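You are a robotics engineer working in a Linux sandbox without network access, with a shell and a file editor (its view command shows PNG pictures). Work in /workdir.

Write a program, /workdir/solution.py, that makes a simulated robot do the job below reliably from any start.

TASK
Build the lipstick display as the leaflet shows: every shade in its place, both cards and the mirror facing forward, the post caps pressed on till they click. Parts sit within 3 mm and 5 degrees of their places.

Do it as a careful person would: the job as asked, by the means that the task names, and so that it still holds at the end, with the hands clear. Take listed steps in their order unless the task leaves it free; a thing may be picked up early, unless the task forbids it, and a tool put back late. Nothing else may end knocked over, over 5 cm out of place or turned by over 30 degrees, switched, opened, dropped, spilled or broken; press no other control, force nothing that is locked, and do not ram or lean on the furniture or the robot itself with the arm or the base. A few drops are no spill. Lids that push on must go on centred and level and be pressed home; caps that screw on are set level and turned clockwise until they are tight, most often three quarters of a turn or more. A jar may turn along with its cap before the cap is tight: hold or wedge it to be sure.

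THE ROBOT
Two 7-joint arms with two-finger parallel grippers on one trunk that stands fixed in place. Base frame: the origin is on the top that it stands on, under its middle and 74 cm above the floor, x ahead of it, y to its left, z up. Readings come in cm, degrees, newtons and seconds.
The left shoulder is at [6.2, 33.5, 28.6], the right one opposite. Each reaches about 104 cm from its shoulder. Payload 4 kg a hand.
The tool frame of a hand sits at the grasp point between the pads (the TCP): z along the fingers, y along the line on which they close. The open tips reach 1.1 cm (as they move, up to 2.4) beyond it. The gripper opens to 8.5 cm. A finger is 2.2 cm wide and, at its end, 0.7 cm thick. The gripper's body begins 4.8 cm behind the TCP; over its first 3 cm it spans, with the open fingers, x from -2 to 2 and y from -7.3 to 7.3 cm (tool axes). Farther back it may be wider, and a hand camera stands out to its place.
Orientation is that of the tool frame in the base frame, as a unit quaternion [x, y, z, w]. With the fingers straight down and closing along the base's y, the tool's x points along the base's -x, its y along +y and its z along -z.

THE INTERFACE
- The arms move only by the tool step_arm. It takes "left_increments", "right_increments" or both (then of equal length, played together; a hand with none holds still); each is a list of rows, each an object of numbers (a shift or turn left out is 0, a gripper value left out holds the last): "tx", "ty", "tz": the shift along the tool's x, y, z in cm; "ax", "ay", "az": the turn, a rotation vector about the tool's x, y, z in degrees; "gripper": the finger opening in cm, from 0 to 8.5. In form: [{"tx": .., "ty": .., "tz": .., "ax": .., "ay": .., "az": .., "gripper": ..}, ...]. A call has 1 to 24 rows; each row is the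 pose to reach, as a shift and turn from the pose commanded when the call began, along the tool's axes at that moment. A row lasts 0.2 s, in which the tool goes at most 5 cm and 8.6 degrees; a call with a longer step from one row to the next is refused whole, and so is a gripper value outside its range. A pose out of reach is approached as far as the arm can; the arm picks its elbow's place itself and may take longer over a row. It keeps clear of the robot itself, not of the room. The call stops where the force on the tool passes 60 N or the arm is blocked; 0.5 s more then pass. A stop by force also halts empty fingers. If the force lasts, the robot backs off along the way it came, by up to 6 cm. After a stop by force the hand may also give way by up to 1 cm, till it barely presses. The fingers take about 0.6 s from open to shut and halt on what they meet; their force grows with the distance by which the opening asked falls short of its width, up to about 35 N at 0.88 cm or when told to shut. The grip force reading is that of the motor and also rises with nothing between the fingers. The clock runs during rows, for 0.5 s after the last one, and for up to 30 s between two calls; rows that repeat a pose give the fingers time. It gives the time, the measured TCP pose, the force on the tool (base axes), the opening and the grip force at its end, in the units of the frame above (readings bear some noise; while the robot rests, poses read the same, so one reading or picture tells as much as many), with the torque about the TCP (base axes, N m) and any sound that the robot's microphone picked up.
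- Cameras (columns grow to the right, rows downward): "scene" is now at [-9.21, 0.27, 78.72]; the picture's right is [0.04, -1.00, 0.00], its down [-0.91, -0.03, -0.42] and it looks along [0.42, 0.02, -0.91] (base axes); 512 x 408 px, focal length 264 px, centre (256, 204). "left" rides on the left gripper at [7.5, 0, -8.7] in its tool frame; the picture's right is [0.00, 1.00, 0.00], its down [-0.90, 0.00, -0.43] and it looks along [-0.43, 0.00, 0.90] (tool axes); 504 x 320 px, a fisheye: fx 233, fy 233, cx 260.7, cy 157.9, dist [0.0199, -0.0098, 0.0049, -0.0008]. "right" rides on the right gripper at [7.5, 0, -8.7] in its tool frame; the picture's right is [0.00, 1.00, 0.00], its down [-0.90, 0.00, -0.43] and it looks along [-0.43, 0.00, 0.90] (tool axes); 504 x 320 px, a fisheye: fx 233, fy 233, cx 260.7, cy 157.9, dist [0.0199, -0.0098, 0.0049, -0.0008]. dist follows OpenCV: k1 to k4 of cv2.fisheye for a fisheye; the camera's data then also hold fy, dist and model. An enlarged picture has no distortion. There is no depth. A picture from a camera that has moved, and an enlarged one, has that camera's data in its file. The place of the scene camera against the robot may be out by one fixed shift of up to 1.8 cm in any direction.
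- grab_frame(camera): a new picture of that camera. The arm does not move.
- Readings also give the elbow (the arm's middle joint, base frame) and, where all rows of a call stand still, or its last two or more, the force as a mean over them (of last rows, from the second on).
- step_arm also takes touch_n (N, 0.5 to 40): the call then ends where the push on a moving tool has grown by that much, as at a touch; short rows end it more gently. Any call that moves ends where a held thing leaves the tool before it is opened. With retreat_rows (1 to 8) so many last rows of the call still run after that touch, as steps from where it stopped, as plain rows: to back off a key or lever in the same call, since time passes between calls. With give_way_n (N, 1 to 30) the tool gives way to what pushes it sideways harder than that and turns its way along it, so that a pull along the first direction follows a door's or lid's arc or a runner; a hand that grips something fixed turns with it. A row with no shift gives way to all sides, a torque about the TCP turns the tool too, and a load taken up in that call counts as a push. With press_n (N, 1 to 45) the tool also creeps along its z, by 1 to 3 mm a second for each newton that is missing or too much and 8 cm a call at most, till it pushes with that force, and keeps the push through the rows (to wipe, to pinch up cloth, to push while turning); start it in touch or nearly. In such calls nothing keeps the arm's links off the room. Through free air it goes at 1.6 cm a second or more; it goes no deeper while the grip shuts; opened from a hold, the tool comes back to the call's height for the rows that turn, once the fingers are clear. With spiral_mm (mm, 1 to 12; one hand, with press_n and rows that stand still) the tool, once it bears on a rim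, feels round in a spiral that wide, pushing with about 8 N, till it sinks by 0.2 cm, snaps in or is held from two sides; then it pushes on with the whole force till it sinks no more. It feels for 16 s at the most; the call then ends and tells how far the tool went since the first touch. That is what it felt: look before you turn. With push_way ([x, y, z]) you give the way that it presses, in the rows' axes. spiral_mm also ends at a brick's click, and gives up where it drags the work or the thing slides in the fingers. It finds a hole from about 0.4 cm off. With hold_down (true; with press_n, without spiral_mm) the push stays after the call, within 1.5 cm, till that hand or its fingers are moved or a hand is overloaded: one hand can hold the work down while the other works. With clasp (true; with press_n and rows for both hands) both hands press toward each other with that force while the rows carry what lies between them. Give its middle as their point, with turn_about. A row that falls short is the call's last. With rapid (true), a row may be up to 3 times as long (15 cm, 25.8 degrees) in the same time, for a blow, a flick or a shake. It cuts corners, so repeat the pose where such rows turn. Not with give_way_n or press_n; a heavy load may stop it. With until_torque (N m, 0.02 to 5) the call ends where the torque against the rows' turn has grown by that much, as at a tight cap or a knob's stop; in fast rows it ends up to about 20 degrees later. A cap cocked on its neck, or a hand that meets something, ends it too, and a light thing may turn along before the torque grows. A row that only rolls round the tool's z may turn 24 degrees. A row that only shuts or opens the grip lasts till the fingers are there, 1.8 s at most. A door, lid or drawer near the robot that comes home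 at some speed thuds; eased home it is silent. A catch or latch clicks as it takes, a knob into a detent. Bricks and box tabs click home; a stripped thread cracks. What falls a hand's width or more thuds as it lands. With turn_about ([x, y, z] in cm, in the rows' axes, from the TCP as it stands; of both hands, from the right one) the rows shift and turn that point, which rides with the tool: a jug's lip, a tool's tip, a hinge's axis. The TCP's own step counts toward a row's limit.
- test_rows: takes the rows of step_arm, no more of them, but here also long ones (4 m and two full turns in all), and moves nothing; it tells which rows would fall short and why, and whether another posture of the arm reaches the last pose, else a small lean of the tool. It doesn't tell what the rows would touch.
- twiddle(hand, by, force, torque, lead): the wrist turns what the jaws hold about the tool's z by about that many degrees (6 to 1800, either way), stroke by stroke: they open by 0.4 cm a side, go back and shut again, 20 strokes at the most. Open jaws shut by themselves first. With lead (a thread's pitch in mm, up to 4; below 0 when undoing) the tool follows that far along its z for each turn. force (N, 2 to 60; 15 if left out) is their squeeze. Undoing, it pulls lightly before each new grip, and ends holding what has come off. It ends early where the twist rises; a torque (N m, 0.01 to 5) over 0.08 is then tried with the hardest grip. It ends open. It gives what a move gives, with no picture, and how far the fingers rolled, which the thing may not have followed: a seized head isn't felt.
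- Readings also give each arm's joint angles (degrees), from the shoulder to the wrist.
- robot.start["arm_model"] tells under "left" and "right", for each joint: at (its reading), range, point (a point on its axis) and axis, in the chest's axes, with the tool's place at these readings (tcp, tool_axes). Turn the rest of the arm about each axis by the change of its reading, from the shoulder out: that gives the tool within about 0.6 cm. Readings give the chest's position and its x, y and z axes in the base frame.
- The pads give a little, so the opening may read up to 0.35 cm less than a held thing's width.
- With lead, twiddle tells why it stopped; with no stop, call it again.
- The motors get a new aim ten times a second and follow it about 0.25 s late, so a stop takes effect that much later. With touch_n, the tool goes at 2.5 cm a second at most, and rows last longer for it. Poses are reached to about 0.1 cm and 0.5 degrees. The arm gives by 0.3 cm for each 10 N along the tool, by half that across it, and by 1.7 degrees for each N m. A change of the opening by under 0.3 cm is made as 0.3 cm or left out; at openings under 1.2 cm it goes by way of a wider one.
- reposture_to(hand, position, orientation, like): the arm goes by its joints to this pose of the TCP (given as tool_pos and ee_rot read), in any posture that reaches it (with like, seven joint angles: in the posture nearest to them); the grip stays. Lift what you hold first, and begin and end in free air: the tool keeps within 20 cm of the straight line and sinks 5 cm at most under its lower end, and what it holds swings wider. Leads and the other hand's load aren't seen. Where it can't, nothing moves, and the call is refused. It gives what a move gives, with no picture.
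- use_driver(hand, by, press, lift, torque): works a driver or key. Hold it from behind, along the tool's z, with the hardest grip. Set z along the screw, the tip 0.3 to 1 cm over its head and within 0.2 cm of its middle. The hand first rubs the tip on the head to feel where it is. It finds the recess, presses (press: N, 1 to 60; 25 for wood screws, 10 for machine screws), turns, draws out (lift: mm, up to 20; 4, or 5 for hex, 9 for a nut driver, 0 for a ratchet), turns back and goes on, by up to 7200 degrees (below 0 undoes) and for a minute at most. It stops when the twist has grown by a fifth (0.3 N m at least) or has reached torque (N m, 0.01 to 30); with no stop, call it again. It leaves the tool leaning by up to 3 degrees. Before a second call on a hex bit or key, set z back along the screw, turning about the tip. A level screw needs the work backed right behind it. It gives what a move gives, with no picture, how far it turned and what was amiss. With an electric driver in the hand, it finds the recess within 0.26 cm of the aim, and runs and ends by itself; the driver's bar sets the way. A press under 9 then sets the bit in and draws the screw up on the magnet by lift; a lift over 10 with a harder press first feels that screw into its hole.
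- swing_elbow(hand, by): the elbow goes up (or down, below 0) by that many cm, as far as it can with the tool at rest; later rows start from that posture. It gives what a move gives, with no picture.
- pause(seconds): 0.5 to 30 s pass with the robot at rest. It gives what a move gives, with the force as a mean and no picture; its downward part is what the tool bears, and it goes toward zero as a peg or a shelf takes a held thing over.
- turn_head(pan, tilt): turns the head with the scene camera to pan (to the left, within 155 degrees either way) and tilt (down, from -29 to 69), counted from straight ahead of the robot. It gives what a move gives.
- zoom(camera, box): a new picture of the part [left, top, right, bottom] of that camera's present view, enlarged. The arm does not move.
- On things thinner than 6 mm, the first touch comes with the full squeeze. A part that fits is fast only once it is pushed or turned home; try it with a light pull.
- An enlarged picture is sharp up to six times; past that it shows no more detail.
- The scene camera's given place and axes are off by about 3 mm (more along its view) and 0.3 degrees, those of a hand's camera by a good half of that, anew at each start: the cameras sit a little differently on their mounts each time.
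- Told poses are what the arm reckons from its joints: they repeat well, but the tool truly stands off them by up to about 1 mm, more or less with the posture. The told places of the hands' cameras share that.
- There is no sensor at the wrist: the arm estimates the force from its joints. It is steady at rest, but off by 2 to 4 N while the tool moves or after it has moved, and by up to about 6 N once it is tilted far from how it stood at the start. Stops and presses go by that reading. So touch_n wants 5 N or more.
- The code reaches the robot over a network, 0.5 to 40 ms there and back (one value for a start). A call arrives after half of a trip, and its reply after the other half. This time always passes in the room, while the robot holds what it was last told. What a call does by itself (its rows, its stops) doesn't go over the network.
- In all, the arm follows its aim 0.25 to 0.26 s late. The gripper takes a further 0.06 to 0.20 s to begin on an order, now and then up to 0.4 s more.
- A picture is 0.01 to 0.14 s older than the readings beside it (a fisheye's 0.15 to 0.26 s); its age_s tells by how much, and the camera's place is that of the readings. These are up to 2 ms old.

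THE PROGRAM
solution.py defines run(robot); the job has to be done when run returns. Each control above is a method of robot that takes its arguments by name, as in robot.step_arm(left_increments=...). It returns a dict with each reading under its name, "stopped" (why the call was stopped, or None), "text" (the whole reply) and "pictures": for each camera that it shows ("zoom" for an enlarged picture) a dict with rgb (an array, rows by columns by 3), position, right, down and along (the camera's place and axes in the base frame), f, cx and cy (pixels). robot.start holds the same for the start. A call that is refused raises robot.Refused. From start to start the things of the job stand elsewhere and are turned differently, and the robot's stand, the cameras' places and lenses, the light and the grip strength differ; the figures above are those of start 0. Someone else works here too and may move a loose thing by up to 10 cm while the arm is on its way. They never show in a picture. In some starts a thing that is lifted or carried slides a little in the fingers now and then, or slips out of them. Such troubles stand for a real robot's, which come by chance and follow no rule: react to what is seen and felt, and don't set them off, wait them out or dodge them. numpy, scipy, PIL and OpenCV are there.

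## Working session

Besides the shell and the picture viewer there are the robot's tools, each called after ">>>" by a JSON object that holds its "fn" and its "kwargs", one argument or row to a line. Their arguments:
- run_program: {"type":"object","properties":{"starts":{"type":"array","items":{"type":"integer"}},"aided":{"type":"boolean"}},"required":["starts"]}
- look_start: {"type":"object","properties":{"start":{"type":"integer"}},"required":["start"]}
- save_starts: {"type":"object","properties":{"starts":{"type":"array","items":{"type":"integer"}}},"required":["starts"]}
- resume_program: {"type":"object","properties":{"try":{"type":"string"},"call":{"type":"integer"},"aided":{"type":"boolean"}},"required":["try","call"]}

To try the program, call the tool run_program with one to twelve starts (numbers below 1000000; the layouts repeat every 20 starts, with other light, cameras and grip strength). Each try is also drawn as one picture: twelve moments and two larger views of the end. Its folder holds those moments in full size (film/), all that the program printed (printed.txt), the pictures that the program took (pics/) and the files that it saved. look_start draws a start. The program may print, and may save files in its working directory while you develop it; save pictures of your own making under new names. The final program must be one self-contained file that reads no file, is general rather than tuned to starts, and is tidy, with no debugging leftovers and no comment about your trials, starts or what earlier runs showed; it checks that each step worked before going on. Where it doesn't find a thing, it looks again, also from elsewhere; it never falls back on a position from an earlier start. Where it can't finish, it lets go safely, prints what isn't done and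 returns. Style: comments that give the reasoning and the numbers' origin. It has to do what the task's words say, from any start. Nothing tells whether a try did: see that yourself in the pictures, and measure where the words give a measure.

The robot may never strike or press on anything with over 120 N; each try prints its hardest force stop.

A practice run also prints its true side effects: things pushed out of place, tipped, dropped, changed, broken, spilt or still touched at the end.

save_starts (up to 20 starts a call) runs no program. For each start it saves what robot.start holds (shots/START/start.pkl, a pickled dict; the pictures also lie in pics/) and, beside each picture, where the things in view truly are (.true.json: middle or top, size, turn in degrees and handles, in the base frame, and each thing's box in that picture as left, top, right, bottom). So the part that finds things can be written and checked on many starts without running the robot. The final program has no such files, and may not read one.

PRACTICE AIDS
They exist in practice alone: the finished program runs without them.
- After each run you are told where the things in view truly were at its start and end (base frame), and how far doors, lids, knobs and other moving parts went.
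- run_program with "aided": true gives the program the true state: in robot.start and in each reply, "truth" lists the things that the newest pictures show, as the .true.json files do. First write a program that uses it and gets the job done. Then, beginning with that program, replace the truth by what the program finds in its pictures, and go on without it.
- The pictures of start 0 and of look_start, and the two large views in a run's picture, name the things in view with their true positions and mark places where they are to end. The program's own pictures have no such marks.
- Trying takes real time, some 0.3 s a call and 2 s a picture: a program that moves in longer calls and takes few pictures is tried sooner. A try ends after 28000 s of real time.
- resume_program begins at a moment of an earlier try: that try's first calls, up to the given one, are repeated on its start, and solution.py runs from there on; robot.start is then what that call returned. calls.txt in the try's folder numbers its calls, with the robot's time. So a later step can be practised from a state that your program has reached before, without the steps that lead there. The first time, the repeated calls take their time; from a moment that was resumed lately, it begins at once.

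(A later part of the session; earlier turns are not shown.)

```bash
cd /workdir; cat src/f_fit.py src/g_search.py src/h_plan.py
```

```text
# ---------------------------------------------------------------------------------------------------------------------
# Fitting a shape to the edges in pictures
# ---------------------------------------------------------------------------------------------------------------------

def moved(frame, change):
    """The frame after a small change: a shift (first three numbers) and a turn along its own axes."""
    return frame @ shift(*change[:3]) @ turn(*change[3:])


class Edges:
    """The edges of a shape that one view should show, and how sharply the picture changes to either side of them."""
    STEP = 0.5      # pixels between two samples across an edge

    def __init__(self, view, solids, frame, reach, screens=()):
        eye = carry(inverse(frame), view.eye)
        points, ways = map(np.vstack, zip(*(solid.edges(eye) for solid in solids if solid.sharp)))
        world = carry(frame, points)
        pixels = view.pixels(world)
        along = view.pixels(carry(frame, points + 0.01 * unit(ways))) - pixels
        scale = view.focal / norm(world - view.eye)     # pixels in a cm
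        keep = view.holds(pixels, 6) & (norm(along) > 0.002 * scale)        # an edge seen end-on tells nothing
        for solid in placed(solids, frame) + view.fingers + list(screens):
            keep[keep] = ~solid.hides(world[keep], view.eye)
        self.view, self.points, self.pixels, self.scale = view, points[keep], pixels[keep], scale[keep]
        along = unit(along[keep])
        self.across = along[:, ::-1] * (1, -1)
        half = int(reach * scale.mean() / self.STEP) + 6
        self.steps = np.arange(-half, half + 1) * self.STEP
        self.slope = np.zeros((len(self.points), len(self.steps)))
        if len(self.points):
            spots = self.pixels[:, None] + self.steps[:, None] * self.across[:, None]
            profile = np.mean([sample(view.smooth, spots + tap * along[:, None]) for tap in (-3, -1.5, 0, 1.5, 3)], 0)
            self.slope[:, 1:-1] = norm(profile[:, 2:] - profile[:, :-2])
        # Weak and strong edges count nearly alike: gloss makes some very strong, and shade hides others.
        crest = cv2.dilate(self.slope, np.ones((1, 3))) == self.slope if len(self.points) else False
        self.crests = np.where(crest, self.slope ** 2 / (self.slope ** 2 + view.grain ** 2), 0)

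    def offsets(self, frame, camera=None):
        """How far across themselves the edges move in the picture when the shape takes this pose."""
        return ((self.view.pixels(carry(frame, self.points), camera) - self.pixels) * self.across).sum(-1)

    def match(self, frame, window):
        """Takes for each point the best edge within about window cm of where this pose puts it."""
        spread = np.maximum(window * self.scale, 1.2)[:, None]
        worth = self.crests * np.exp(-0.5 * ((self.steps - self.offsets(frame)[:, None]) / spread) ** 2)
        rows, best = np.arange(len(worth)), np.clip(worth.argmax(1), 1, len(self.steps) - 2)
        before, at, after = (self.slope[rows, best + i] for i in (-1, 0, 1))
        vertex = np.clip((after - before) / (2 * np.maximum(2 * at - before - after, 1e-9)), -1, 1)
        self.found, self.worth = self.steps[best] + self.STEP * vertex, worth[rows, best]

    def misses(self, frame, camera=None):
        """The matched edges' distances from the shape at this pose, in cm."""
        return (self.offsets(frame, camera) - self.found) / self.scale * np.sqrt(self.worth)


def fit(solids, frame, views, reach, screens=()):
    """The pose near frame at which the solids' edges lie best on those of the views, and the share of edges found.

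    reach tells for each shift and turn along the frame's axes how far off the pose may be; 0 holds it fixed."""
    reach, first = np.array(reach, float), frame
    free = np.flatnonzero(reach)

    def changed(numbers):
        change = np.zeros(6)
        change[free] = numbers
        return moved(first, change)

    size = max(norm(solid.frame[:3, 3]) + norm(solid.half) for solid in solids)
    span = min(norm(reach[:3]) + np.radians(norm(reach[3:])) * size, 1.5)
    seen = [edges for edges in (Edges(view, solids, frame, span, screens) for view in views) if len(edges.points)]
    if not seen:
        return frame, 0.0
    # First a search over the whole reach, with the edges' motion taken as linear, in rounds that narrow it down.
    rates = [np.array([edges.offsets(changed(step * 0.1)) * 10 for step in np.diag(reach[free])]) for edges in seen]
    count = max(int(6000 ** (1 / len(free))) // 2, 2)
    grid = np.array(list(itertools.product(np.linspace(-1, 1, 2 * min(count, 15) + 1), repeat=len(free))))
    numbers = np.zeros(len(free))
    for share in (1, 0.3):
        trials, score = numbers + share * grid, 0
        for edges, rate in zip(seen, rates):
            blur = max(share * np.abs(rate).max(0).mean() / count / edges.STEP / 2, 2)
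            worth = cv2.GaussianBlur(edges.crests, (0, 1), blur) * blur
            spots = np.clip((trials @ rate - edges.steps[0]) / edges.STEP + 0.5, 0, len(edges.steps) - 1).astype(int)
            score = score + worth[np.arange(len(worth)), spots].sum(1)
        numbers = trials[np.argmax(score * (1 - 0.03 * (trials ** 2).sum(1)))]
    numbers = numbers * reach[free]
    for window in (0.06, 0.04, 0.03):
        frame = changed(numbers)
        seen = [edges for edges in (Edges(view, solids, frame, 0.2, screens) for view in views) if len(edges.points)]
        if not seen:
            return first, 0.0
        for edges in seen:
            edges.match(frame, window)
        numbers = least_squares(
            lambda x: np.concatenate([edges.misses(changed(x)) for edges in seen] + [0.02 * x / reach[free]]),
            numbers, loss="soft_l1", f_scale=0.015, x_scale=reach[free]).x
    return changed(numbers), float(np.concatenate([edges.worth for edges in seen]).mean())


def support(solids, frame, views, screens):
    """How many more of the solids' edges the views bear out than not."""
    seen = [edges for edges in (Edges(view, solids, frame, 0.2, screens) for view in views) if len(edges.points)]
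    for edges in seen:
        edges.match(frame, 0.04)
    return sum((2 * edges.worth - 1).sum() for edges in seen)


# ---------------------------------------------------------------------------------------------------------------------
# Searching the table by colour
# ---------------------------------------------------------------------------------------------------------------------

TABLE_LOW, TABLE_HIGH = (-14, -72), (74, 76)


def table_colour(view):
    """The bare table's colour in a view: that of the lighter ones among its nearly grey pixels."""
    rgb = view.rgb[::6, ::6].reshape(-1, 3) + 4.0
    red, blue = np.log(rgb[:, 0] / rgb[:, 1]), np.log(rgb[:, 2] / rgb[:, 1])
    grey = rgb[(np.abs(red) < 0.25) & (np.abs(blue + 0.08) < 0.28)]
    grey = grey if len(grey) > 50 else rgb
    low, high = np.percentile(grey[:, 1], (50, 90))
    return np.median(grey[(grey[:, 1] >= low) & (grey[:, 1] <= high)], axis=0) - 4


def likeness(view, colour):
    """How well each pixel fits a colour, from 0 to 1. Light and gloss change a colour's hue least."""
    if colour not in view.likenesses:
        rgb = cv2.GaussianBlur((view.rgb / table_colour(view)).astype(np.float32), (0, 0), 0.7)
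        light = rgb.max(-1) + 0.02
        tint = (rgb[..., ::2] - rgb[..., 1:2]) / light[..., None]
        if colour == "dark":
            misfit = (light / 0.25) ** 2 + (norm(tint) * light / 0.05) ** 2
        elif colour == "bare":
            misfit = (np.log(light / 0.95) / 0.2) ** 2 + (norm(tint) / 0.04) ** 2
        elif colour == "tinted":
            misfit = (0.3 / (norm(tint) + 1e-3)) ** 2
        elif colour == "speckled":
            blur = 0.3 * view.focal / view.eye[2]       # the wands' tips are 0.3 cm thick
            spread = cv2.GaussianBlur(np.abs(light - cv2.GaussianBlur(light, (0, 0), blur)), (0, 0), blur)
            misfit = (0.16 / (spread + 1e-3)) ** 2 + (norm(cv2.GaussianBlur(tint, (0, 0), blur)) / 0.1) ** 2
        else:
            model = np.array(COLOURS[colour])
            aim = (model[::2] - model[1]) / model.max()
            strength, hue = norm(aim), unit(aim)
            misfit = ((tint @ hue - strength) / (0.02 + 0.15 * strength)) ** 2 + (np.log(light / model.max()) / 0.2) ** 2 \
                + (tint @ (hue[1], -hue[0]) / (0.07 if colour in ("gold", "wood") else 0.03)) ** 2
        view.likenesses[colour] = (255 / (1 + (misfit / 4) ** 2)).astype(np.uint8)       # bytes, to save memory
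    return view.likenesses[colour] / np.float32(255)


def agreement(thing, frame, views, screens):
    """How well the views show the colours that tell a thing's ends, sides or shade apart; 1 if it has none. A colour
    that no view can see counts half."""
    result, screens = 1.0, placed(thing.solids, frame) + screens
    for patch in thing.tells:
        points, shown = carry(frame, patch.points), []
        for view in views:
            pixels = view.pixels(points)
            seen = view.holds(pixels) & ~np.any([solid.hides(points, view.eye) for solid in screens], 0)
            shown += list(sample(likeness(view, patch.colour), pixels[None])[0, seen])
        share = np.mean(shown) if shown else patch.wanted / 2
        result *= (share if patch.wanted else 1 - share) ** (1 / len(thing.tells))
    return result


class Chart:
    """What several views show of the table at a given height, laid over one another."""
    CELL = 0.2
    PLANE = 1.5     # about the middle of a lying thing

    def __init__(self, views, low=TABLE_LOW, high=TABLE_HIGH):
        self.views, self.low, self.layers = views, low, {}
        self.shape = tuple(np.rint(np.subtract(high, low) / self.CELL).astype(int) + 1)
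        self.places = low + self.CELL * np.stack(np.indices(self.shape), -1)

    def spread(self, view, image, height=PLANE):
        """An image in the view's pixels, as it falls on the cells at this height."""
        lens = np.array([[view.focal, 0, view.middle[0]], [0, view.focal, view.middle[1]], [0, 0, 1]])
        cells = np.array([[0, self.CELL, self.low[0]], [self.CELL, 0, self.low[1]], [0, 0, height], [0, 0, 1]])
        return cv2.warpPerspective(image, lens @ inverse(view.camera)[:3] @ cells, self.shape[::-1],
                                   flags=cv2.INTER_LINEAR | cv2.WARP_INVERSE_MAP)

    def layer(self, colour, height):
        if (colour, height) not in self.layers:
            total = sum(self.spread(view, np.dstack([likeness(view, colour) * view.weight, view.weight]), height)
                        for view in self.views)
            self.layers[colour, height] = total[..., 0] / (total[..., 1] + 0.05)
        return self.layers[colour, height]

    def score(self, patches, stance):
        """For each cell, how well a thing that stood there, turned like stance, would explain the colours."""
        result = np.ones(self.shape, np.float32)
        for patch in patches:
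            mean = np.zeros(self.shape, np.float32)
            for x, y, z in carry(stance, patch.points):
                step = np.array([[1, 0, y / self.CELL], [0, 1, x / self.CELL]])
                mean += cv2.warpAffine(self.layer(patch.colour, round(z * 5) / 5), step, self.shape[::-1],
                                       flags=cv2.INTER_NEAREST | cv2.WARP_INVERSE_MAP) / len(patch.points)
            result *= mean if patch.wanted else 1 - mean
        return np.maximum(result, 0) ** (1 / sum(patch.wanted for patch in patches))

    def search(self, patches, stances, taken=(), count=1):
        """Scores and poses for the likeliest places outside the solids that are taken."""
        scores = np.array([self.score(patches, stance) for stance in stances])
        best, found = scores.max(0), []
        while len(found) < count and best.max() > 0:
            cell = np.unravel_index(best.argmax(), self.shape)
            if all(solid.gaps(np.r_[self.places[cell], 1]) > 0.5 for solid in taken):
                found.append((float(best[cell]), shift(*self.places[cell]) @ stances[scores[:, cell[0], cell[1]].argmax()]))
            best[norm(self.places - self.places[cell]) < 2] = 0
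        return found

    def slopes(self, view, height=PLANE):
        """A view's slope in each cell as a complex number. Its angle is doubled, so that an edge counts the same
        whichever side is the lighter one."""
        down, across = np.gradient(self.spread(view, view.smooth, height), axis=(0, 1))
        squares = ((down + 1j * across) ** 2).sum(-1)
        return squares / np.sqrt(np.abs(squares) + 1e-6)

    def changes(self, earlier, known):
        """Places, the largest first, where most views show edges that are neither in the earlier views from the same
        stations nor within the known solids."""
        total, weights, five = 0, 0.1, np.ones((5, 5))
        for view, old in zip(self.views, earlier):
            weight = self.spread(view, view.weight * view.beside(known))
            weight *= cv2.erode(weight * self.spread(old, old.weight), five) > 0
            now, before = np.abs(self.slopes(view)), cv2.dilate(np.abs(self.slopes(old)), np.ones((3, 3)))
            total += weight * cv2.dilate(np.float32(now > 2 * view.grain + 1.3 * before) * (weight > 0), five)
            weights += weight
        _, _, stats, middles = cv2.connectedComponentsWithStats(cv2.dilate(np.uint8(total > weights / 2), five))
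        areas = stats[1:, cv2.CC_STAT_AREA] * self.CELL ** 2      # a cap, the smallest part, makes 18 square cm
        return [self.low + self.CELL * middles[1 + i, ::-1] for i in np.argsort(-areas) if areas[i] > 6]


def scan(solids, stances, views, spot, known):
    """For each stance: how well the solids' edges can lie on those of the views within 4 cm of the spot, and where.
    Each view is spread out at every whole cm of height, so that a shift of the stance is the same shift of cells."""
    chart, reach = Chart(views, spot - 16, spot + 16), int(4 / Chart.CELL)
    scores = np.zeros((len(stances), 2 * reach + 1, 2 * reach + 1), np.float32)
    for view in views:
        fields, mask = [], view.weight * view.beside(known)
        for height in range(int(POST_TOP) + 5):
            free, slopes = cv2.erode(chart.spread(view, mask, height), np.ones((3, 3))) > 0, chart.slopes(view, height)
            slopes *= free * np.abs(slopes) / (np.abs(slopes) ** 2 + (5 * view.grain) ** 2)
            fields.append(cv2.GaussianBlur(np.float32(np.dstack([slopes.real, slopes.imag, free])), (0, 0), 0.6))
        windows = np.lib.stride_tricks.sliding_window_view(np.array(fields), scores.shape[1:], (1, 2))
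        for score, stance in zip(scores, stances):
            shape = placed(solids, shift(*spot) @ stance)
            points, ways = map(np.vstack, zip(*(solid.edges(view.eye) for solid in shape if solid.sharp)))
            seen = ~np.any([solid.hides(points, view.eye) for solid in shape], axis=0)
            rays, heights = np.array([points, points + ways])[:, seen] - view.eye, np.rint(points[seen, 2]).astype(int)
            starts, ends = view.eye[:2] + rays[..., :2] * (heights[:, None] - view.eye[2]) / rays[..., 2:]
            across = -((ends - starts) @ (1, 1j)) ** 2 / (norm(ends - starts) + 1e-6)
            rows, columns = np.clip(np.rint((starts - chart.low) / Chart.CELL).astype(int) - reach, 0, windows.shape[1] - 1).T
            # An edge that should show and does not counts against the stance.
            weights = np.float32([across.real, across.imag, -0.2 * np.abs(across)]).T
            score += np.tensordot(weights, windows[heights.clip(0, len(fields) - 1), rows, columns])
    cells = [np.array(np.unravel_index(score.argmax(), score.shape)) for score in scores]
    return [(float(score.max()), shift(*spot + (cell - reach) * Chart.CELL) @ stance)
            for score, cell, stance in zip(scores, cells, stances)]


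# ---------------------------------------------------------------------------------------------------------------------
# Choosing arm, grasp and way
# ---------------------------------------------------------------------------------------------------------------------

LET_GO = 0.6        # the fingers open by this much more than a thing's width to let go of it
ROOMY, TIGHT = (2.0,), (1.3, 0.7)       # the room to keep round hand and load on the way
OVER_PARTS = 9.5    # whatever travels stays above this height: the tallest loose part is 7.8 cm
# The first 10 cm of the way from a hand's camera to what its fingers hold.
SIGHT_LINE = placed([box(0.2, 0.2, 0, 10)], shift(*CAMERA_MOUNT[:3, 3]) @ turn(y=-30))[0]


def cloud_of(things):
    """Points on the things' surfaces, sorted by y so that those near a place are quickly cut out."""
    points = np.vstack([carry(thing.pose, thing.skin) for thing in things if thing.pose is not None])
    return np.asfortranarray(points[np.argsort(points[:, 1])])


def lowest(solids, hand):
    rows = hand[2] @ np.array([solid.frame for solid in solids])
    return np.min(rows[:, 3] - (np.abs(rows[:, :3]) * [solid.half for solid in solids]).sum(1))


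def clearance(solids, hand, cloud, enough=1.0):
    """The gap between solids that ride on the hand and the cloud's points, or enough if it is wider."""
    if lowest(solids, hand) < 0.1:
        return -1.0
    frames = hand @ np.array([solid.frame for solid in solids])
    extents = np.einsum("nij,nj->ni", np.abs(frames[:, :3, :3]), [solid.half for solid in solids]) + enough
    lows, highs = frames[:, :3, 3] - extents, frames[:, :3, 3] + extents

    def within(points, low, high):
        x, _, z = (points := points[slice(*np.searchsorted(points[:, 1], (low[1], high[1])))]).T
        return points[(x > low[0]) & (x < high[0]) & (z > low[2]) & (z < high[2])]

    cloud = within(cloud, lows.min(0), highs.max(0))
    for solid, low, high in zip(solids, lows, highs) if len(cloud) else ():
        near = within(cloud, low, high)
        if len(near) and enough > 0:
            enough = min(enough, solid.gaps(carry(inverse(hand), near)).min())
    return enough


def strain(arm, hand, opening, cloud, limit=np.inf):
    """How awkward a pose is for an arm, by its posture and the room around the hand; infinite if over the limit."""
    if hand[2, 2] > -0.4:       # leaning by over 65 degrees, the wrist would come near the table
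        return np.inf
    cost = norm(hand[:2, 3] - arm.shoulder[:2]) / 50 + 2 * max(FOLDED + 2 - norm(wrist_of(hand) - arm.shoulder), 0) \
        + max(14 - arm.headroom(hand), 0) / 2
    for rise in (0, 4, 8):
        wrist_turn = arm.wrist_turn(shift(z=rise) @ hand) if cost < limit else None
        if wrist_turn is None or abs(wrist_turn) > 165:
            return np.inf
        cost += (wrist_turn / 350) ** 2
    cost += 1.5 * (clearance([SIGHT_LINE], hand, cloud, 0.3) < 0.3)
    gap = 1.0
    for rise in (0, 3, 6):
        gap = clearance(hand_solids(opening), shift(z=rise) @ hand, cloud, gap)
        if gap < 0.12 or cost + 6 * (1 - gap) ** 2 > limit:
            return np.inf
    return cost + 6 * (1 - gap) ** 2


@dataclass
class Plan:
    arm: Arm
    grasp: Grasp
    spin: np.ndarray        # the thing's turn about its own axis that the grasp counts from
    opening: float
    place: np.ndarray       # where the thing, so turned, is to be let go
    cost: float


def plan_move(arms, thing, start, places, cloud, barred):
    """The least awkward way to take a thing at start and bring it to one of the places, or None. barred lists arms with
    poses that they have turned out not to reach."""
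    def rate(hand, opening, limit):
        if any(other is arm and norm((wrist_of(hand) - wrist_of(bad))[:2]) < 3 for other, bad in barred):
            return np.inf
        return strain(arm, hand, opening, cloud, limit)

    best = Plan(None, None, None, 0, None, np.inf)
    for grasp, arm in itertools.product(thing.low_grasps if lies(start) else thing.grasps, arms):
        put, goal = best.cost - grasp.cost - 0.4, None      # no way of taking it costs less than 0.4
        for place in places if put > 0 else ():
            cost = rate(place @ grasp.hand, min(grasp.width + LET_GO, WIDE), put)
            put, goal = (cost, place) if cost < put else (put, goal)
        for (extra, toll), spin in itertools.product(((2.0, 0), (1.1, 1.0)), thing.spins() if goal is not None else ()):
            cost, opening = grasp.cost + put + toll, min(grasp.width + extra, WIDE)
            cost += rate(start @ spin @ grasp.hand, opening, best.cost - cost)
            if cost < best.cost:
                best = Plan(arm, grasp, spin, opening, goal, cost)
    return best if best.arm else None


def arch(arm, start, goal, solids, cloud, room):
    """Straight up and round the shoulder to a pose over the goal, as low as leaves this room all round; or None."""
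    def raised(hand, height, most=np.inf):
        return shift(z=min(max(height - hand[2, 3], 0), arm.headroom(hand), most)) @ hand

    def free(hand, room=room):
        return clearance(solids, hand, cloud, room + 0.1) > room

    for height in range(int(min(start[2, 3], goal[2, 3])), 48):
        first, last = raised(start, height), raised(goal, height)
        if any(high[2, 3] > low[2, 3] + GROOVE + 0.5 and not free(high, 0.1) for low, high in ((start, first), (goal, last))):
            break       # what is met past the depth of the deepest hole overhangs the way up
        if lowest(solids, last) > OVER_PARTS and free(last) and free(first):
            way = arm.swing(first, last)
            way = [raised(hand, height, 3 * min(i + 1, len(way) - 1 - i)) for i, hand in enumerate(way)]
            if all(arm.wrist_turn(hand) is not None and lowest(solids, hand) > OVER_PARTS and free(hand) for hand in way):
                return [first] + way
    return None


def sidestep(arm, hand, solids, cloud, length):
    """For a pose that may be hemmed in: a rise over the parts and the level step that gains most room; or None."""
    if not length:
        return []
    over = shift(z=max(OVER_PARTS + 0.5 - lowest(solids, hand), 0)) @ hand
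    steps = [shift(*step) @ over for step in circle(length, 0)]
    steps = [step for step in steps if all(
        arm.wrist_turn(frame) is not None and clearance(solids, frame, cloud) > 0.1
        for frame in (between(over, step, share) for share in np.linspace(0, 1, length // 2 + 1)))]
    rooms = [min(clearance(solids, shift(z=z) @ step, cloud, 8) for z in (0, 8)) for step in steps]
    return [over, steps[np.argmax(rooms)]] if steps else None


def sagged(arm, way, start, goal, solids, cloud):
    """An arch with each pose as low as leaves room all round, and with slopes of 3 cm from one pose to the next."""
    def free(hand):
        return lowest(solids, hand) > OVER_PARTS and arm.wrist_turn(hand) is not None \
            and clearance(solids, hand, cloud, ROOMY[0] + 0.1) > ROOMY[0]

    lows = np.array([next(low for low in itertools.count(hand[2, 3], -1) if not free(shift(z=low - 1 - hand[2, 3]) @ hand))
                     for hand in way])
    lows[[0, -1]] = np.maximum(lows[[0, -1]], (start[2, 3], goal[2, 3]))
    steps = np.arange(len(way))
    return [shift(z=min(np.max(lows - 3 * np.abs(steps - i)) - hand[2, 3], 0)) @ hand for i, hand in enumerate(way)]


def ways(arm, start, goal, solids, cloud, rooms, low=False):
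    """Lists of poses that lead from start to a pose over the goal, the roomiest and plainest first. A load is best
    carried low, where a fall does least harm."""
    outs, backs = (lru_cache(partial(sidestep, arm, hand, solids, cloud)) for hand in (start, goal))
    for room, out, back in itertools.product(rooms, (0, 8, 16), (0, 8, 16)):
        if outs(out) is not None and backs(back) is not None:
            ends = ([start] + outs(out))[-1], ([goal] + backs(back))[-1]
            if way := arch(arm, *ends, solids, cloud, room):
                if low:
                    yield outs(out) + sagged(arm, way, *ends, solids, cloud) + backs(back)[::-1]
                yield outs(out) + way + backs(back)[::-1]
```

```bash
cd /workdir; cat dev/spy.py dev/mk.sh dev/last.sh dev/brief.sh; cat runs/055_start46/log.txt | cut -c1-170 | head -120
```

```text
# ---- development logging (not part of the final program)
import sys, pickle, traceback, builtins, re, time
np.set_printoptions(precision=2, suppress=True, linewidth=200)
LOG = open('log.txt', 'w'); STATE = dict(n=0, t=0, k=0); FITS = []
def log(*a):
    builtins.print(f"[{STATE['n']} {STATE['t']:.0f}s]", *a, file=LOG, flush=True)
def print(*a):
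    log('PRINT', *a)
    if any(w in str(a[0]) for w in ('Not done', 'CRASH', 'display')): builtins.print(*a)
def ps(F): return f"{F[:3,3]} yaw {yaw_of(F):.1f} tilt {tilt_of(F):.1f}"
class Spy:
    def __init__(s, r): s._r = r
    def __getattr__(s, k):
        a = getattr(s._r, k)
        if k in ('start', 'Refused'): return a
        def f(**kw):
            r = a(**kw); STATE['n'] += 1; STATE['t'] = r.get('time', STATE['t'])
            side = kw.get('hand') or ('left' if 'left_increments' in kw else 'right')
            extra = [l for l in r['text'].split('\n') if not re.match(r'(time|left_|right_|chest|head pan|left joints allow|right joints allow|stops so far)', l) and l.strip()]
            if k == 'step_arm':
                rows = kw[side + '_increments']; opts = {o: v for o, v in kw.items() if 'incr' not in o and o != 'push_way'}
                if opts or r['stopped'] or len(rows) == 1 and rows[0].get('gripper') == 0 or extra:
                    log(' step', side[0], len(rows), opts, 'pos', np.array(r[side + '_tool_pos']), 'F', np.array(r[side + '_ft_force']).round(1), np.array(r[side + '_ft_torque']), 'w', r[side + '_grip_width'], r[side + '_gripper_force'], '|', ' / '.join(extra).replace('the force on the tool changed by as much as was asked', 'TOUCH').split('; the commanded pose')[0][:300], 'HEARD' * ('heard' in r['text']))
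            elif k == 'test_rows':
                if 'every row' not in r['text']: log(' test', r['text'][:300])
            elif k in ('reposture_to',) or r.get('stopped') or k != 'zoom' and 'sound' in r['text'].lower(): log(' ', k, ' / '.join(extra)[:200], np.round(STATE.get(side, 0)), '->', np.round(r.get(side + '_joint angles', 0)), 'moved', np.array(r.get(side + '_tool_pos', 0)) - kw.get('position', 0))
            for s_ in ('left', 'right'): STATE[s_] = r.get(s_ + '_joint angles', STATE.get(s_))
            if r.get('truth'): STATE['truth'] = r['truth']
            return r
        return f
_fit = fit
def true_gap(th, F):
    if th is None or not STATE.get('truth'): return ''
    words = th.name.split(); mid = carry(F, (th.corners.min(0) + th.corners.max(0)) / 2)
    c = [o for o in STATE['truth'] if all(w in o['name'].split() for w in words)]
    if not c: return ''
    o = min(c, key=lambda o: norm(np.array(o['centre']) - mid))
    return f"TRUE gap {np.array(o['centre']) - mid} tilt {o.get('tilt')} yaw {o.get('yaw')}"
def pack(v):
    return {k: (v.rgb.astype('uint8') if k == 'rgb' else getattr(v, k)) for k in ('rgb', 'focal', 'middle', 'camera', 'hand', 'opening')}
PACKS = {}
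def fit(solids, frame, views, reach, screens=(), **kw):
    F, q = _fit(solids, frame, views, reach, screens, **kw)
    f = sys._getframe(1)
    if f.f_code.co_name == '<genexpr>': f = f.f_back
    who = f.f_code.co_name; L = f.f_locals
    th = L.get('thing') or getattr(L.get('hold'), 'thing', None)
    d = inverse(L['pads'] if who == 'regard' else frame) @ F
    if who != 'calibrate' and not (who == 'settle' and any(n in [x.name for x in traceback.extract_stack()] for n in ('guesses', 'identify', 'check_neighbours'))):
        T = F @ L['sits'] if who == 'regard' else F @ inverse(frame) @ L['guess'] if who == 'settle' else None
        who = f.f_back.f_code.co_name if who == 'settle' else who + '/' + f.f_back.f_back.f_code.co_name if who == 'regard' else who
        gap = true_gap(th, T) if T is not None else ''
        if not (who.startswith('regard') and reach[2] > 1):
            log(f' fit#{len(FITS)}', who, getattr(th, 'name', ''), 'd', d[:3, 3], turn_of(d), 'q', round(q, 2), gap)
        for v in views[:3]:
            if not hasattr(v, 'packed'): v.packed = pack(v)
        FITS.append(dict(who=who, name=getattr(th, 'name', ''), solids=[(s.shape, s.frame, s.half, s.sharp, s.bevel) for s in solids], frame=frame, result=F, reach=reach, q=q, T=T, gap=gap,
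                         screens=[(s.shape, s.frame, s.half, s.sharp, s.bevel) for s in screens], views=[v.packed for v in views[:3]]))
    return F, q
_regard = Handler.regard
def regard(self):
    h = self.hold; before = h.pose; ok = _regard(self); d = inverse(level(before) @ turn(z=yaw_of(h.arm.pose))) @ h.pose @ inverse(before) @ level(before) @ turn(z=yaw_of(h.arm.pose))
    log(' REGARD', h.thing.name, 'foot moved', d[:3, 3], turn_of(d), true_gap(h.thing, h.pose)); return ok
Handler.regard = regard
_plan_move = plan_move
def plan_move(arms, thing, *a, **kw):
    p = _plan_move(arms, thing, *a, **kw)
    if sys._getframe(1).f_code.co_name != 'choose' or not p: return p
    if p: log('PLAN', thing.name, ps(thing.pose), '->', p.arm.side, 'pick yaw', round(yaw_of(thing.pose @ p.spin @ p.grasp.hand)), 'to', p.place[:3, 3].round(), round(tilt_of(p.place)), 'put yaw', round(yaw_of(p.place @ p.grasp.hand)), 'lean', round(180 - tilt_of(p.grasp.hand)), 'cost', round(p.cost, 1))
    else: log('PLAN', thing.name, ps(thing.pose), 'none')
    return p
_calibrate = Scene.calibrate
def calibrate(self, arm, *a):
    _calibrate(self, arm, *a); d = inverse(CAMERA_MOUNT) @ arm.mount
    log('CAL', arm.side, d[:3, 3], turn_of(d), 'offset', arm.offset, 'base', ps(self.base.pose))
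Scene.calibrate = calibrate
_run = run
def run(robot):
    t0 = time.process_time(); pickle.dump(robot.start, open('start.pkl', 'wb'))
    try: _run(Spy(robot))
    except Exception: print('CRASH', traceback.format_exc()[-1500:])
    import resource; log('cpu', round(time.process_time() - t0), 'MB', resource.getrusage(resource.RUSAGE_SELF).ru_maxrss // 1000)
    pickle.dump(FITS, open('fits.pkl', 'wb'))

_find = Finder.find
def find(self, thing):
    try: _find(self, thing)
    finally:
        log('FIND', thing.name, 'none' if thing.pose is None else ps(thing.pose) + ' ' + true_gap(thing, thing.pose),
            [(o['centre'], o['tilt']) for o in STATE.get('truth', []) if all(w in o['name'].split() for w in thing.name.split())])
Finder.find = find

_identify = Finder.identify; IDS = []
def identify(self, thing, frames, views):
    ok = _identify(self, thing, frames, views)
    log(f'IDENT#{len(IDS)}', thing.name, len(views), len(frames), ps(frames[0]) if len(frames) else '', '->', ok and ps(thing.pose) + ' ' + true_gap(thing, thing.pose))
    d = dict(name=thing.name, guess=frames[0] if len(frames) else None, spot=STATE.get('spot'), ok=ok, views=[pack(v) for v in views], things=[t.pose for t in self.things], index=self.things.index(thing), truth=STATE.get('truth'))
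    pickle.dump(d, open(f'id{len(IDS)}.pkl', 'wb')); IDS.append(0)
    return ok
Finder.identify = identify
_circle_round = Finder.circle_round
def circle_round(self, thing, spot):
    STATE['spot'] = spot; log('CIRCLE', thing.name, spot); return _circle_round(self, thing, spot)
Finder.circle_round = circle_round
_travel = Scene.travel
def travel(self, arm, goal, *a):
    _travel(self, arm, goal, *a); d = inverse(goal) @ arm.pose
    if norm(d[:3, 3]) > 0.3 or norm(turn_of(d)) > 1: log(' TRAVEL off', d[:3, 3], turn_of(d))
Scene.travel = travel

_attempt = Builder.attempt
def attempt(self, thing, action):
    if not os.path.exists('views.pkl'): pickle.dump(dict(views=[pack(v) for v in self.first_views], bare=self.bare, table=self.table), open('views.pkl', 'wb'))
    pickle.dump(dict(poses=[t.pose for t in self.things], done=[self.things.index(t) for t in self.done], working=self.working and self.working.side,
                     arms=[dict(mount=a.mount, offset=a.offset, bias=a.bias, aim=a.aim, clicks=a.clicks) for a in self.arms]), open(f"state{STATE['n']}.pkl", 'wb'))
    log('ATTEMPT', thing.name); _attempt(self, thing, action)
import os
Builder.attempt = attempt
#!/bin/bash
cd /workdir; cat src/*.py dev/spy.py "$@" > solution.py; python3 -m py_compile solution.py && echo ok
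#!/bin/bash
grep -v "reposture\|REGARD\|ATTEMPT" $(ls -d /workdir/runs/* | tail -1)/log.txt | sed 's/  */ /g; s/stopped in row//; s/(left hand)//; s/(right hand)//' | cut -c1-${2:-180} | uniq | tail -n +${1:-1} | head -${3:-60}
#!/bin/bash
for f in /workdir/runs/$1*/log.txt; do echo "== $(basename $(dirname $f))"; grep -h "Trouble\|FIND\|NOTE\|CRASH\|cpu\|none\|TRAVEL\|thud" $f | sed 's/  */ /g' | cut -c1-${2:-150}; done
[0 0s] ATTEMPT header card
[0 0s] PLAN header card [41.18 31.56  0.5 ] yaw -0.1 tilt 0.0 -> left pick yaw -90 to [34. -1. 10.] 0 put yaw -90 lean 0 cost 2.2
[7 392s]   reposture_to  [ 22.  23.  31. 120. -18.  41. -69.] -> [  9.  22.  14. 120.  -8.  39. -79.] moved [ 0.    0.01 -0.05]
[11 394s]  fit#0 look_again header card d [ 0.01 -0.13  0.  ] [0.   0.   0.22] q 0.89 TRUE gap [-0.02 -0.07  0.  ] tilt 0 yaw -90.0
[13 398s]  step l 13 {'touch_n': 8} pos [41.34 33.81  5.77] F [1.  1.1 1.7] [-0.21  0.29 -0.08] w 2.32 0.1 |  
[15 399s]  fit#1 look_again header card d [-0.   -0.01  0.  ] [ 0.    0.   -0.15] q 0.94 TRUE gap [-0.02 -0.06  0.  ] tilt 0 yaw -90.0
[17 401s]  step l 1 {} pos [41.35 33.82  5.69] F [0.9 0.3 1.5] [-0.08  0.28 -0.15] w 0.28 36.6 |  
[19 402s]  fit#2 take header card d [-0.   -0.04  0.  ] [0. 0. 0.] q 0.89 TRUE gap [-0.07 -0.06  0.  ] tilt 0 yaw -90.0
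[26 412s]  step l 1 {} pos [41.77 35.82 11.81] F [ 1.6 -0.4  0.8] [ 0.04  0.24 -0.09] w 0.0 33.3 |  
[26 412s] NOTE dropped header card [39.55 33.58  7.07] yaw 0.1 tilt 24.6
[27 413s] PRINT Trouble: the header card has slipped out of the fingers.
[28 414s] CIRCLE header card [41.37 31.56]
[52 432s] IDENT#0 header card 3 11 [41.37 31.56  0.5 ] yaw -0.0 tilt 0.0 -> [37.88 33.56  2.47] yaw 0.8 tilt 90.4 TRUE gap [ 0.02 -0.01  0.06] tilt 90 yaw -89.0
[52 432s] FIND header card [37.88 33.56  2.47] yaw 0.8 tilt 90.4 TRUE gap [ 0.02 -0.01  0.06] tilt 90 yaw -89.0 [([41.4, 33.6, 2.5], 90)]
[52 432s] ATTEMPT header card
[62 459s]  fit#3 look_again header card d [0.62 0.22 0.  ] [0.   0.   0.52] q 0.53 TRUE gap [ 0.25 -0.63  0.06] tilt 90 yaw -89.0
[63 464s]  step l 23 {'touch_n': 10} pos [43.   39.27  7.85] F [1.  0.5 2.9] [-0.38 -0.12 -0.03] w 4.0 0.0 |  
[64 465s]  step l 1 {} pos [43.09 39.25  7.85] F [0.3 0.6 3.3] [-0.47 -0.18 -0.09] w 0.0 33.7 |  
[64 465s] PRINT Trouble: the fingers closed to 0.0 cm, not on the header card.
[65 467s] CIRCLE header card [41.38 33.61]
[89 483s] IDENT#1 header card 3 11 [37.88 33.56  2.47] yaw 0.8 tilt 90.4 -> [36.85 33.3   2.47] yaw 6.0 tilt 90.3 TRUE gap [ 0.07 -0.06  0.05] tilt 90 yaw -84.0
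[89 483s] FIND header card [36.85 33.3   2.47] yaw 6.0 tilt 90.3 TRUE gap [ 0.07 -0.06  0.05] tilt 90 yaw -84.0 [([40.4, 33.6, 2.5], 90)]
[89 483s] ATTEMPT header card
[98 505s]  fit#4 look_again header card d [-0.02  0.12  0.  ] [ 0.    0.   -0.05] q 0.71 TRUE gap [ 0.19 -0.03  0.05] tilt 90 yaw -84.0
[99 510s]  step l 24 {'touch_n': 10} pos [41.33 31.29  8.63] F [1.9 1.1 1.3] [-0.24  0.25  0.06] w 4.08 0.2 |  
[100 511s]  step l 2 {'touch_n': 10} pos [41.05 31.28  9.33] F [1.9 1.7 1.4] [-0.21  0.28  0.04] w 4.04 0.5 |  
[101 512s]  step l 1 {} pos [41.21 31.27  9.64] F [4.  0.5 8.6] [0.18 0.34 0.31] w 0.36 37.2 |  
[110 527s]  fit#5 regard/lower header card d [0.   0.01 0.  ] [ 0.33 -0.    0.76] q 0.51 TRUE gap [-0.03 -0.06 -0.34] tilt 1 yaw 91.0
[110 527s]  REGARD header card foot moved [ 0.01 -0.01 -0.01] [0.17 0.01 0.72] TRUE gap [-0.03 -0.06 -0.34] tilt 1 yaw 91.0
[111 527s]  fit#6 sight header card d [ 0.04 -0.04  0.  ] [ 0.    0.   -0.16] q 0.82 
[113 533s]  step l 24 {'touch_n': 16} pos [42.02 33.87 10.92] F [ 0.4  2.1 11.7] [-0.44  0.2   0.02] w 0.28 37.0 |  
[114 534s]  step l 12 {'touch_n': 16} pos [42.06 33.79 10.94] F [1.8 0.8 2.1] [-0.21  0.33  0.02] w 0.28 37.0 | stopped in row 6 (left hand): TOUCH 
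[116 536s] PRINT header card levelled at [-0.02  0.02  0.33] nan 1.03
[120 540s]  step l 21 {'touch_n': 16} pos [41.99 33.74 10.9 ] F [2.1 1.6 1.7] [-0.27  0.42 -0.02] w 0.28 36.2 | stopped in row 14 (left hand): TOUCH 
[122 541s] PRINT header card levelled at [-0.06  0.07 -0.04] nan 0.69
[127 544s]  fit#7 regard/lower header card d [0. 0. 0.] [-0. -0.  0.] q 0.58 TRUE gap [-0.02 -0.16  0.02] tilt 1 yaw 90.0
[127 544s]  REGARD header card foot moved [ 0.02  0.05 -0.04] [-0.08  0.   -0.02] TRUE gap [-0.02 -0.16  0.02] tilt 1 yaw 90.0
[128 544s]  fit#8 sight header card d [ 0.01 -0.01  0.  ] [ 0.    0.   -0.35] q 0.68 
[131 548s]  step l 10 {'touch_n': 6} pos [41.24 33.72 10.92] F [0.1 1.3 2. ] [0.07 0.16 0.05] w 0.28 36.8 | stopped in row 8 (left hand): TOUCH 
[133 549s]  fit#9 regard/sink header card d [ 0.   -0.02  0.  ] [-0.   -0.   -0.11] q 0.52 TRUE gap [ 0.01 -0.17 -0.01] tilt 1 yaw 90.0
[133 549s]  REGARD header card foot moved [-0.02 -0.03 -0.01] [ 0.02  0.06 -0.16] TRUE gap [ 0.01 -0.17 -0.01] tilt 1 yaw 90.0
[133 549s] PRINT header card foot at [-0.01 -0.08  1.81] 1.83
[135 550s]  fit#10 sight header card d [0.1  0.05 0.  ] [0.   0.   0.03] q 0.67 
[137 557s]  step l 24 {'touch_n': 16} pos [41.94 33.83 10.94] F [1.8 0.5 5.4] [-0.59  0.23 -0.1 ] w 0.28 36.8 |  
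[138 558s]  step l 13 {'touch_n': 16} pos [42.   33.77 10.92] F [2.1 0.1 1.6] [-0.06  0.39 -0.11] w 0.28 36.7 | stopped in row 7 (left hand): TOUCH 
[140 559s] PRINT header card levelled at [0.   0.06 0.04] nan 0.69
[145 562s]  fit#11 regard/lower header card d [0.   0.01 0.  ] [-0.  0. -0.] q 0.54 TRUE gap [ 0.01 -0.12  0.08] tilt 1 yaw 90.0
[145 562s]  REGARD header card foot moved [ 0.03 -0.02  0.  ] [-0.04 -0.04 -0.03] TRUE gap [ 0.01 -0.12  0.08] tilt 1 yaw 90.0
[146 562s]  fit#12 sight header card d [0.15 0.01 0.  ] [0.   0.   0.15] q 0.67 
[149 566s]  step l 10 {'touch_n': 6} pos [41.4  33.79 10.38] F [ 1.4 -0.3  2. ] [-0.06  0.12  0.  ] w 0.28 36.4 |  
[150 569s]  step l 10 {'touch_n': 6} pos [41.42 33.88  9.11] F [0.9 0.4 1.6] [-0.13  0.18  0.01] w 0.28 37.3 | stopped in row 10 (left hand): TOUCH 
[152 570s]  fit#13 regard/sink header card d [0.   0.03 0.  ] [0.   0.   0.26] q 0.62 TRUE gap [-0.08 -0.15  0.02] tilt 1 yaw 90.0
[152 570s]  REGARD header card foot moved [0.03 0.02 0.04] [-0.03 -0.01  0.14] TRUE gap [-0.08 -0.15  0.02] tilt 1 yaw 90.0
[152 570s] PRINT header card foot at [ 0.03 -0.01 -0.01] -0.0
[163 579s]  fit#14 look_again header card d [ 0.14 -0.06  0.  ] [ 0.    0.   -0.09] q 0.91 TRUE gap [ 0.03 -0.03  0.  ] tilt 0 yaw 90.0
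[163 579s] PRINT Trouble: the header card had fallen and has been turned.
[164 580s] CIRCLE header card [41.27 31.43]
[186 597s]   reposture_to  [ 16.   0.  35. 114.  -0.  66.   9.] -> [ 16.   0.  35. 114.  -0.  66.   9.] moved [ 0.    0.   -0.01]
[189 598s] IDENT#2 header card 3 11 [41.27 31.43  0.5 ] yaw 180.0 tilt 0.0 -> [41.22 31.49  0.36] yaw 180.0 tilt 0.8 TRUE gap [ 0.06 -0.05  0.14] tilt 0 yaw 90.0
[189 598s] FIND header card [41.22 31.49  0.36] yaw 180.0 tilt 0.8 TRUE gap [ 0.06 -0.05  0.14] tilt 0 yaw 90.0 [([41.3, 31.4, 4.0], 0)]
[189 598s] ATTEMPT header card
[189 598s] PLAN header card [41.22 31.49  0.36] yaw 180.0 tilt 0.8 -> left pick yaw -90 to [34. -1. 10.] 0 put yaw 90 lean 0 cost 1.9
[198 618s]  fit#15 look_again header card d [-0.05  0.07  0.  ] [0.   0.   0.12] q 0.8 TRUE gap [-0.01 -0.1   0.14] tilt 0 yaw 90.0
[200 623s]  step l 14 {'touch_n': 8} pos [41.39 33.74  5.63] F [1.8 1.4 1.2] [-0.29  0.41  0.13] w 2.32 0.2 |  
[202 624s]  fit#16 look_again header card d [0.02 0.04 0.  ] [ 0.    0.   -0.06] q 0.95 TRUE gap [-0.05 -0.09  0.14] tilt 0 yaw 90.0
[204 626s]  step l 1 {} pos [41.36 33.73  5.65] F [0.9 1.  0.9] [-0.26  0.44  0.06] w 0.28 36.5 |  
[206 626s]  fit#17 take header card d [-0.02  0.03  0.  ] [0. 0. 0.] q 0.87 TRUE gap [-0.08 -0.1   0.14] tilt 0 yaw 90.0
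[216 645s]  fit#18 regard/lower header card d [ 0.   -0.05  0.  ] [-0.2   0.   -0.08] q 0.57 TRUE gap [ 0.04  0.04 -0.67] tilt 6 yaw -90.0
[216 645s]  REGARD header card foot moved [-0.  -0.1 -0. ] [-0.11  0.02 -0.17] TRUE gap [ 0.04  0.04 -0.67] tilt 6 yaw -90.0
[217 645s]  fit#19 sight header card d [0.01 0.06 0.  ] [ 0.    0.   -0.07] q 0.81 
[219 651s]  step l 24 {'touch_n': 16} pos [33.59 -3.53 22.44] F [ 1.8 -0.1  9.1] [0.08 0.45 0.  ] w 0.28 36.3 |  
[220 653s]  step l 6 {'touch_n': 16} pos [33.62 -3.68 22.44] F [ 1.1  1.5 22.9] [0.13 0.59 0.05] w 0.28 36.1 |  
[222 654s] PRINT header card levelled at [ 0.13 -0.27  0.39] nan 4.07
[222 654s] PRINT Trouble: the header card hangs askew.
[229 670s]   reposture_to  [ 23.  19.  30. 117. -12.  48. -75.] -> [  7.  18.  10. 116.  -4.  47. -85.] moved [0.04 0.01 0.01]
[232 672s]  fit#20 regard/lower header card d [0.   0.03 0.  ] [ 0.54  0.   -0.13] q 0.56 TRUE gap [-0.04 -0.14 -0.38] tilt 1 yaw 90.0
[232 672s]  REGARD header card foot moved [-0.09  0.03  0.01] [ 0.46  0.07 -0.2 ] TRUE gap [-0.04 -0.14 -0.38] tilt 1 yaw 90.0
[234 679s]  step l 24 {'touch_n': 16} pos [42.04 33.76  7.92] F [ 1.  -0.2  1.9] [0.1  0.32 0.05] w 0.28 36.1 | stopped in row 24 (left hand): TOUCH 
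[236 680s] PRINT header card levelled at [ 0.01 -0.01  0.53] nan 4.08
[240 685s]  step l 20 {'touch_n': 16} pos [42.04 33.76  7.91] F [2.2 1.1 1.4] [-0.36  0.44 -0.01] w 0.28 37.1 | stopped in row 13 (left hand): TOUCH 
[242 686s] PRINT header card levelled at [-0.05  0.02 -0.04] nan 3.54
[247 688s]  fit#21 regard/lower header card d [ 0.   -0.01  0.  ] [-0.01  0.   -0.03] q 0.75 TRUE gap [-0.03 -0.13  0.12] tilt 1 yaw 90.0
[247 688s]  REGARD header card foot moved [ 0.02 -0.02 -0.01] [-0.1   0.05 -0.1 ] TRUE gap [-0.03 -0.13  0.12] tilt 1 yaw 90.0
[250 692s]  step l 10 {'touch_n': 6} pos [41.4  33.7   7.35] F [-0.5  0.1  1.7] [ 0.    0.44 -0.18] w 0.32 36.5 |  
[251 695s]  step l 10 {'touch_n': 6} pos [41.36 33.71  6.12] F [0.6 1.6 1.9] [-0.33  0.49 -0.08] w 0.32 36.5 | stopped in row 10 (left hand): TOUCH 
[253 696s]  fit#22 regard/sink header card d [0.   0.03 0.  ] [ 0.02 -0.   -0.04] q 0.75 TRUE gap [-0.09 -0.19  0.15] tilt 1 yaw 90.0
[253 696s]  REGARD header card foot moved [-0.03  0.03 -0.  ] [-0.15  0.   -0.15] TRUE gap [-0.09 -0.19  0.15] tilt 1 yaw 90.0
[253 696s] PRINT header card foot at [ 0.01 -0.02 -0.01] 0.09
[264 705s]  fit#23 look_again header card d [ 0.07 -0.08  0.  ] [0.   0.   0.11] q 0.89 TRUE gap [-0.   -0.13  0.14] tilt 0 yaw 90.0
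[264 705s] ATTEMPT header card
[264 705s] PLAN header card [41.28 31.47  0.36] yaw -179.8 tilt 0.8 -> left pick yaw -90 to [34. -1. 10.] 0 put yaw 90 lean 0 cost 1.9
[273 711s]  fit#24 look_again header card d [-0.02 -0.    0.  ] [ 0.    0.   -0.14] q 0.81 TRUE gap [-0.   -0.15  0.14] tilt 0 yaw 90.0
[275 715s]  step l 14 {'touch_n': 8} pos [41.34 33.71  5.74] F [1.5 0.6 2.9] [-0.16  0.26  0.13] w 2.28 0.1 |  
[277 716s]  fit#25 look_again header card d [-0.04 -0.02  0.  ] [ 0.    0.   -0.06] q 0.93 TRUE gap [ 0.02 -0.19  0.14] tilt 0 yaw 90.0
[279 718s]  step l 1 {} pos [41.34 33.73  5.61] F [1.1 0.  3.2] [-0.02  0.44  0.12] w 0.28 36.5 |  
[281 719s]  fit#26 take header card d [0.  0.1 0. ] [0. 0. 0.] q 0.9 TRUE gap [-0.07 -0.19  0.14] tilt 0 yaw 90.0
[289 737s]   reposture_to  [ 31.  27. -32.  86.  14.  71.  25.] -> [ 44.  24. -11.  86.   5.  70.  34.] moved [0.02 0.01 0.03]
[292 739s]  fit#27 regard/lower header card d [0.   0.01 0.  ] [-0.04 -0.    0.23] q 0.81 TRUE gap [0.13 0.03 0.15] tilt 1 yaw -90.0
[292 739s]  REGARD header card foot moved [0.01 0.04 0.01] [ 0.02 -0.06  0.19] TRUE gap [0.13 0.03 0.15] tilt 1 yaw -90.0
[293 739s]  fit#28 sight header card d [0.   0.06 0.  ] [ 0.    0.   -0.09] q 0.83 
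[295 745s]  step l 24 {'touch_n': 16} pos [33.55 -3.37 22.01] F [ 2.3 -0.2  1.3] [-0.24  0.44  0.03] w 0.28 36.2 |  
[296 747s]  step l 6 {'touch_n': 16} pos [33.67 -3.48 21.94] F [ 2.1  2.6 15.1] [-0.28  0.66 -0.02] w 0.28 36.4 |  
[298 748s] PRINT header card levelled at [ 0.16 -0.19 -0.1 ] nan 4.16
[298 748s] PRINT Trouble: the header card hangs askew.
[307 765s]  fit#29 regard/lower header card d [ 0.   -0.02  0.  ] [ 0.31 -0.   -0.46] q 0.93 TRUE gap [-0.04 -0.09  0.11] tilt 0 yaw 90.0
[307 765s]  REGARD header card foot moved [-0.   -0.06  0.  ] [ 0.2   0.01 -0.56] TRUE gap [-0.04 -0.09  0.11] tilt 0 yaw 90.0
[309 771s]  step l 24 {'touch_n': 16} pos [42.07 33.64  7.41] F [2.1 0.7 5.3] [-0.08  0.38  0.09] w 0.28 36.1 |  
[310 772s]  step l 13 {'touch_n': 16} pos [42.09 33.65  7.41] F [1.7 0.1 2. ] [-0.02  0.34  0.03] w 0.28 36.6 | stopped in row 6 (left hand): TOUCH 
[312 774s] PRINT header card levelled at [-0.06  0.06  0.01] nan 4.16
[317 776s]  fit#30 regard/lower header card d [0. 0. 0.] [ 0.2   0.   -0.14] q 0.94 TRUE gap [-0.05 -0.1   0.2 ] tilt 0 yaw 90.0
[317 776s]  REGARD header card foot moved [-0.   -0.01 -0.  ] [ 0.01  0.06 -0.14] TRUE gap [-0.05 -0.1   0.2 ] tilt 0 yaw 90.0
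[320 780s]  step l 10 {'touch_n': 6} pos [41.39 33.8   6.88] F [2.  1.  2.3] [-0.23  0.48  0.03] w 0.28 36.4 |  
[321 783s]  step l 10 {'touch_n': 6} pos [41.42 33.71  5.61] F [2.8 0.3 2. ] [-0.02  0.46  0.04] w 0.28 36.4 | stopped in row 10 (left hand): TOUCH 
[323 784s]  fit#31 regard/sink header card d [0. 0. 0.] [0.   0.   0.06] q 0.96 TRUE gap [ 0.02 -0.17  0.15] tilt 1 yaw 90.0
[323 784s]  REGARD header card foot moved [ 0.02 -0.05 -0.  ] [-0.15  0.07 -0.06] TRUE gap [ 0.02 -0.17  0.15] tilt 1 yaw 90.0
[323 784s] PRINT header card foot at [-0.   -0.02 -0.01] 0.1
[334 793s]  fit#32 look_again header card d [0.05 0.08 0.  ] [0.   0.   0.28] q 0.81 TRUE gap [-0.06 -0.14  0.14] tilt 2 yaw 90.0
[334 793s] ATTEMPT header card
[334 793s] PLAN header card [41.43 31.48  0.36] yaw -179.8 tilt 0.8 -> left pick yaw -90 to [34. -1. 10.] 0 put yaw 90 lean 0 cost 1.9
[343 799s]  fit#33 look_again header card d [-0.01  0.    0.  ] [ 0.    0.   -0.19] q 0.77 TRUE gap [-0.06 -0.15  0.14] tilt 2 yaw 90.0
```

```bash
cd /workdir; diff <(sed -n '/def overhang/,/def level_out/p' tmp/src_v10/j_handler.py) <(sed -n '/def overhang/,/def level_out/p' src/j_handler.py); grep -h "levelled" runs/05[0-4]*/log.txt runs/044*/log.txt | cut -c1-120; ls runs/055_start46/pics | head -80 | tr '\n' ' '; sed -n 465,480p runs/055_start46/calls.txt | cut -c1-200
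```

```text
3c3
<         measures 4 or more in the smooth picture, and shade on the card stays under 1.3."""
---
>         measures 4 or more in the smooth picture, and shade on the card stays under 1.3. NaN if it is not seen."""
11c11,12
<         return side * steps[first + np.argmax(slope[first:first + 8]) + 2] if slope[first] > 2 else 0.0
---
>         seen = slope[first] > 2 and view.holds(pixels).all()
>         return side * steps[first + np.argmax(slope[first:first + 8]) + 2] if seen else np.nan
[38 432s] PRINT header card levelled at [0.08 0.   1.21] 0.0 4.0
[44 437s] PRINT header card levelled at [-0.02 -0.06 -0.01] 0.0 2.8
[56 709s] PRINT header card levelled at [ 0.   -0.05 -0.43] 0.0 3.99
[109 771s] PRINT header card levelled at [-0.    0.01 -0.4 ] 0.0 4.01
[205 884s] PRINT header card levelled at [ 0.04  0.06 -0.16] 0.0 4.12
[211 889s] PRINT header card levelled at [ 0.02  0.03 -0.1 ] 0.0 4.28
[78 440s] PRINT header card levelled at [-0.06  0.01  1.54] 0.0 4.21
[84 446s] PRINT header card levelled at [-0.05 -0.02 -0.07] 0.0 2.68
394_zoom.json 394_zoom.png 405_zoom.json 405_zoom.png 409_zoom.json 409_zoom.png 414_zoom.json 414_zoom.png 431_zoom.json 431_zoom.png 440_zoom.json 440_zoom.png 448_zoom.json 448_zoom.png 459_zoom.json 459_zoom.png 471_zoom.json 471_zoom.png 479_zoom.json 479_zoom.png 487_zoom.json 487_zoom.png 497_zoom.json 497_zoom.png 510_zoom.json 510_zoom.png 511_zoom.json 511_zoom.png 516_zoom.json 516_zoom.png 517_zoom.json 517_zoom.png 522_zoom.json 522_zoom.png 523_zoom.json 523_zoom.png 527_zoom.json 527_zoom.png 528_zoom.json 528_zoom.png 533_zoom.json 533_zoom.png 535_zoom.json 535_zoom.png 541_zoom.json 541_zoom.png 542_zoom.json 542_zoom.png 546_zoom.json 546_zoom.png 547_zoom.json 547_zoom.png 553_zoom.json 553_zoom.png 564_zoom.json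 564_zoom.png 573_zoom.json 573_zoom.png 582_zoom.json 582_zoom.png 591_zoom.json 591_zoom.png 600_zoom.json 600_zoom.png 605_zoom.json 605_zoom.png 609_zoom.json 609_zoom.png 619_zoom.json 619_zoom.png 620_zoom.json 620_zoom.png 626_zoom.json 626_zoom.png 636_zoom.json 636_zoom.png 640_zoom.json 640_zoom.png 641_zoom.json 641_zoom.png 465 526.6 s zoom
466 526.7 s zoom
467 527.4 s step_arm
468 532.7 s step_arm
469 534.5 s step_arm
470 535.5 s pause
471 535.5 s zoom
472 535.5 s zoom
473 536.5 s step_arm
474 537.2 s step_arm
475 540.4 s step_arm
476 541.4 s pause
477 541.5 s zoom
478 541.5 s zoom
479 542.4 s step_arm
480 543.1 s step_arm
```

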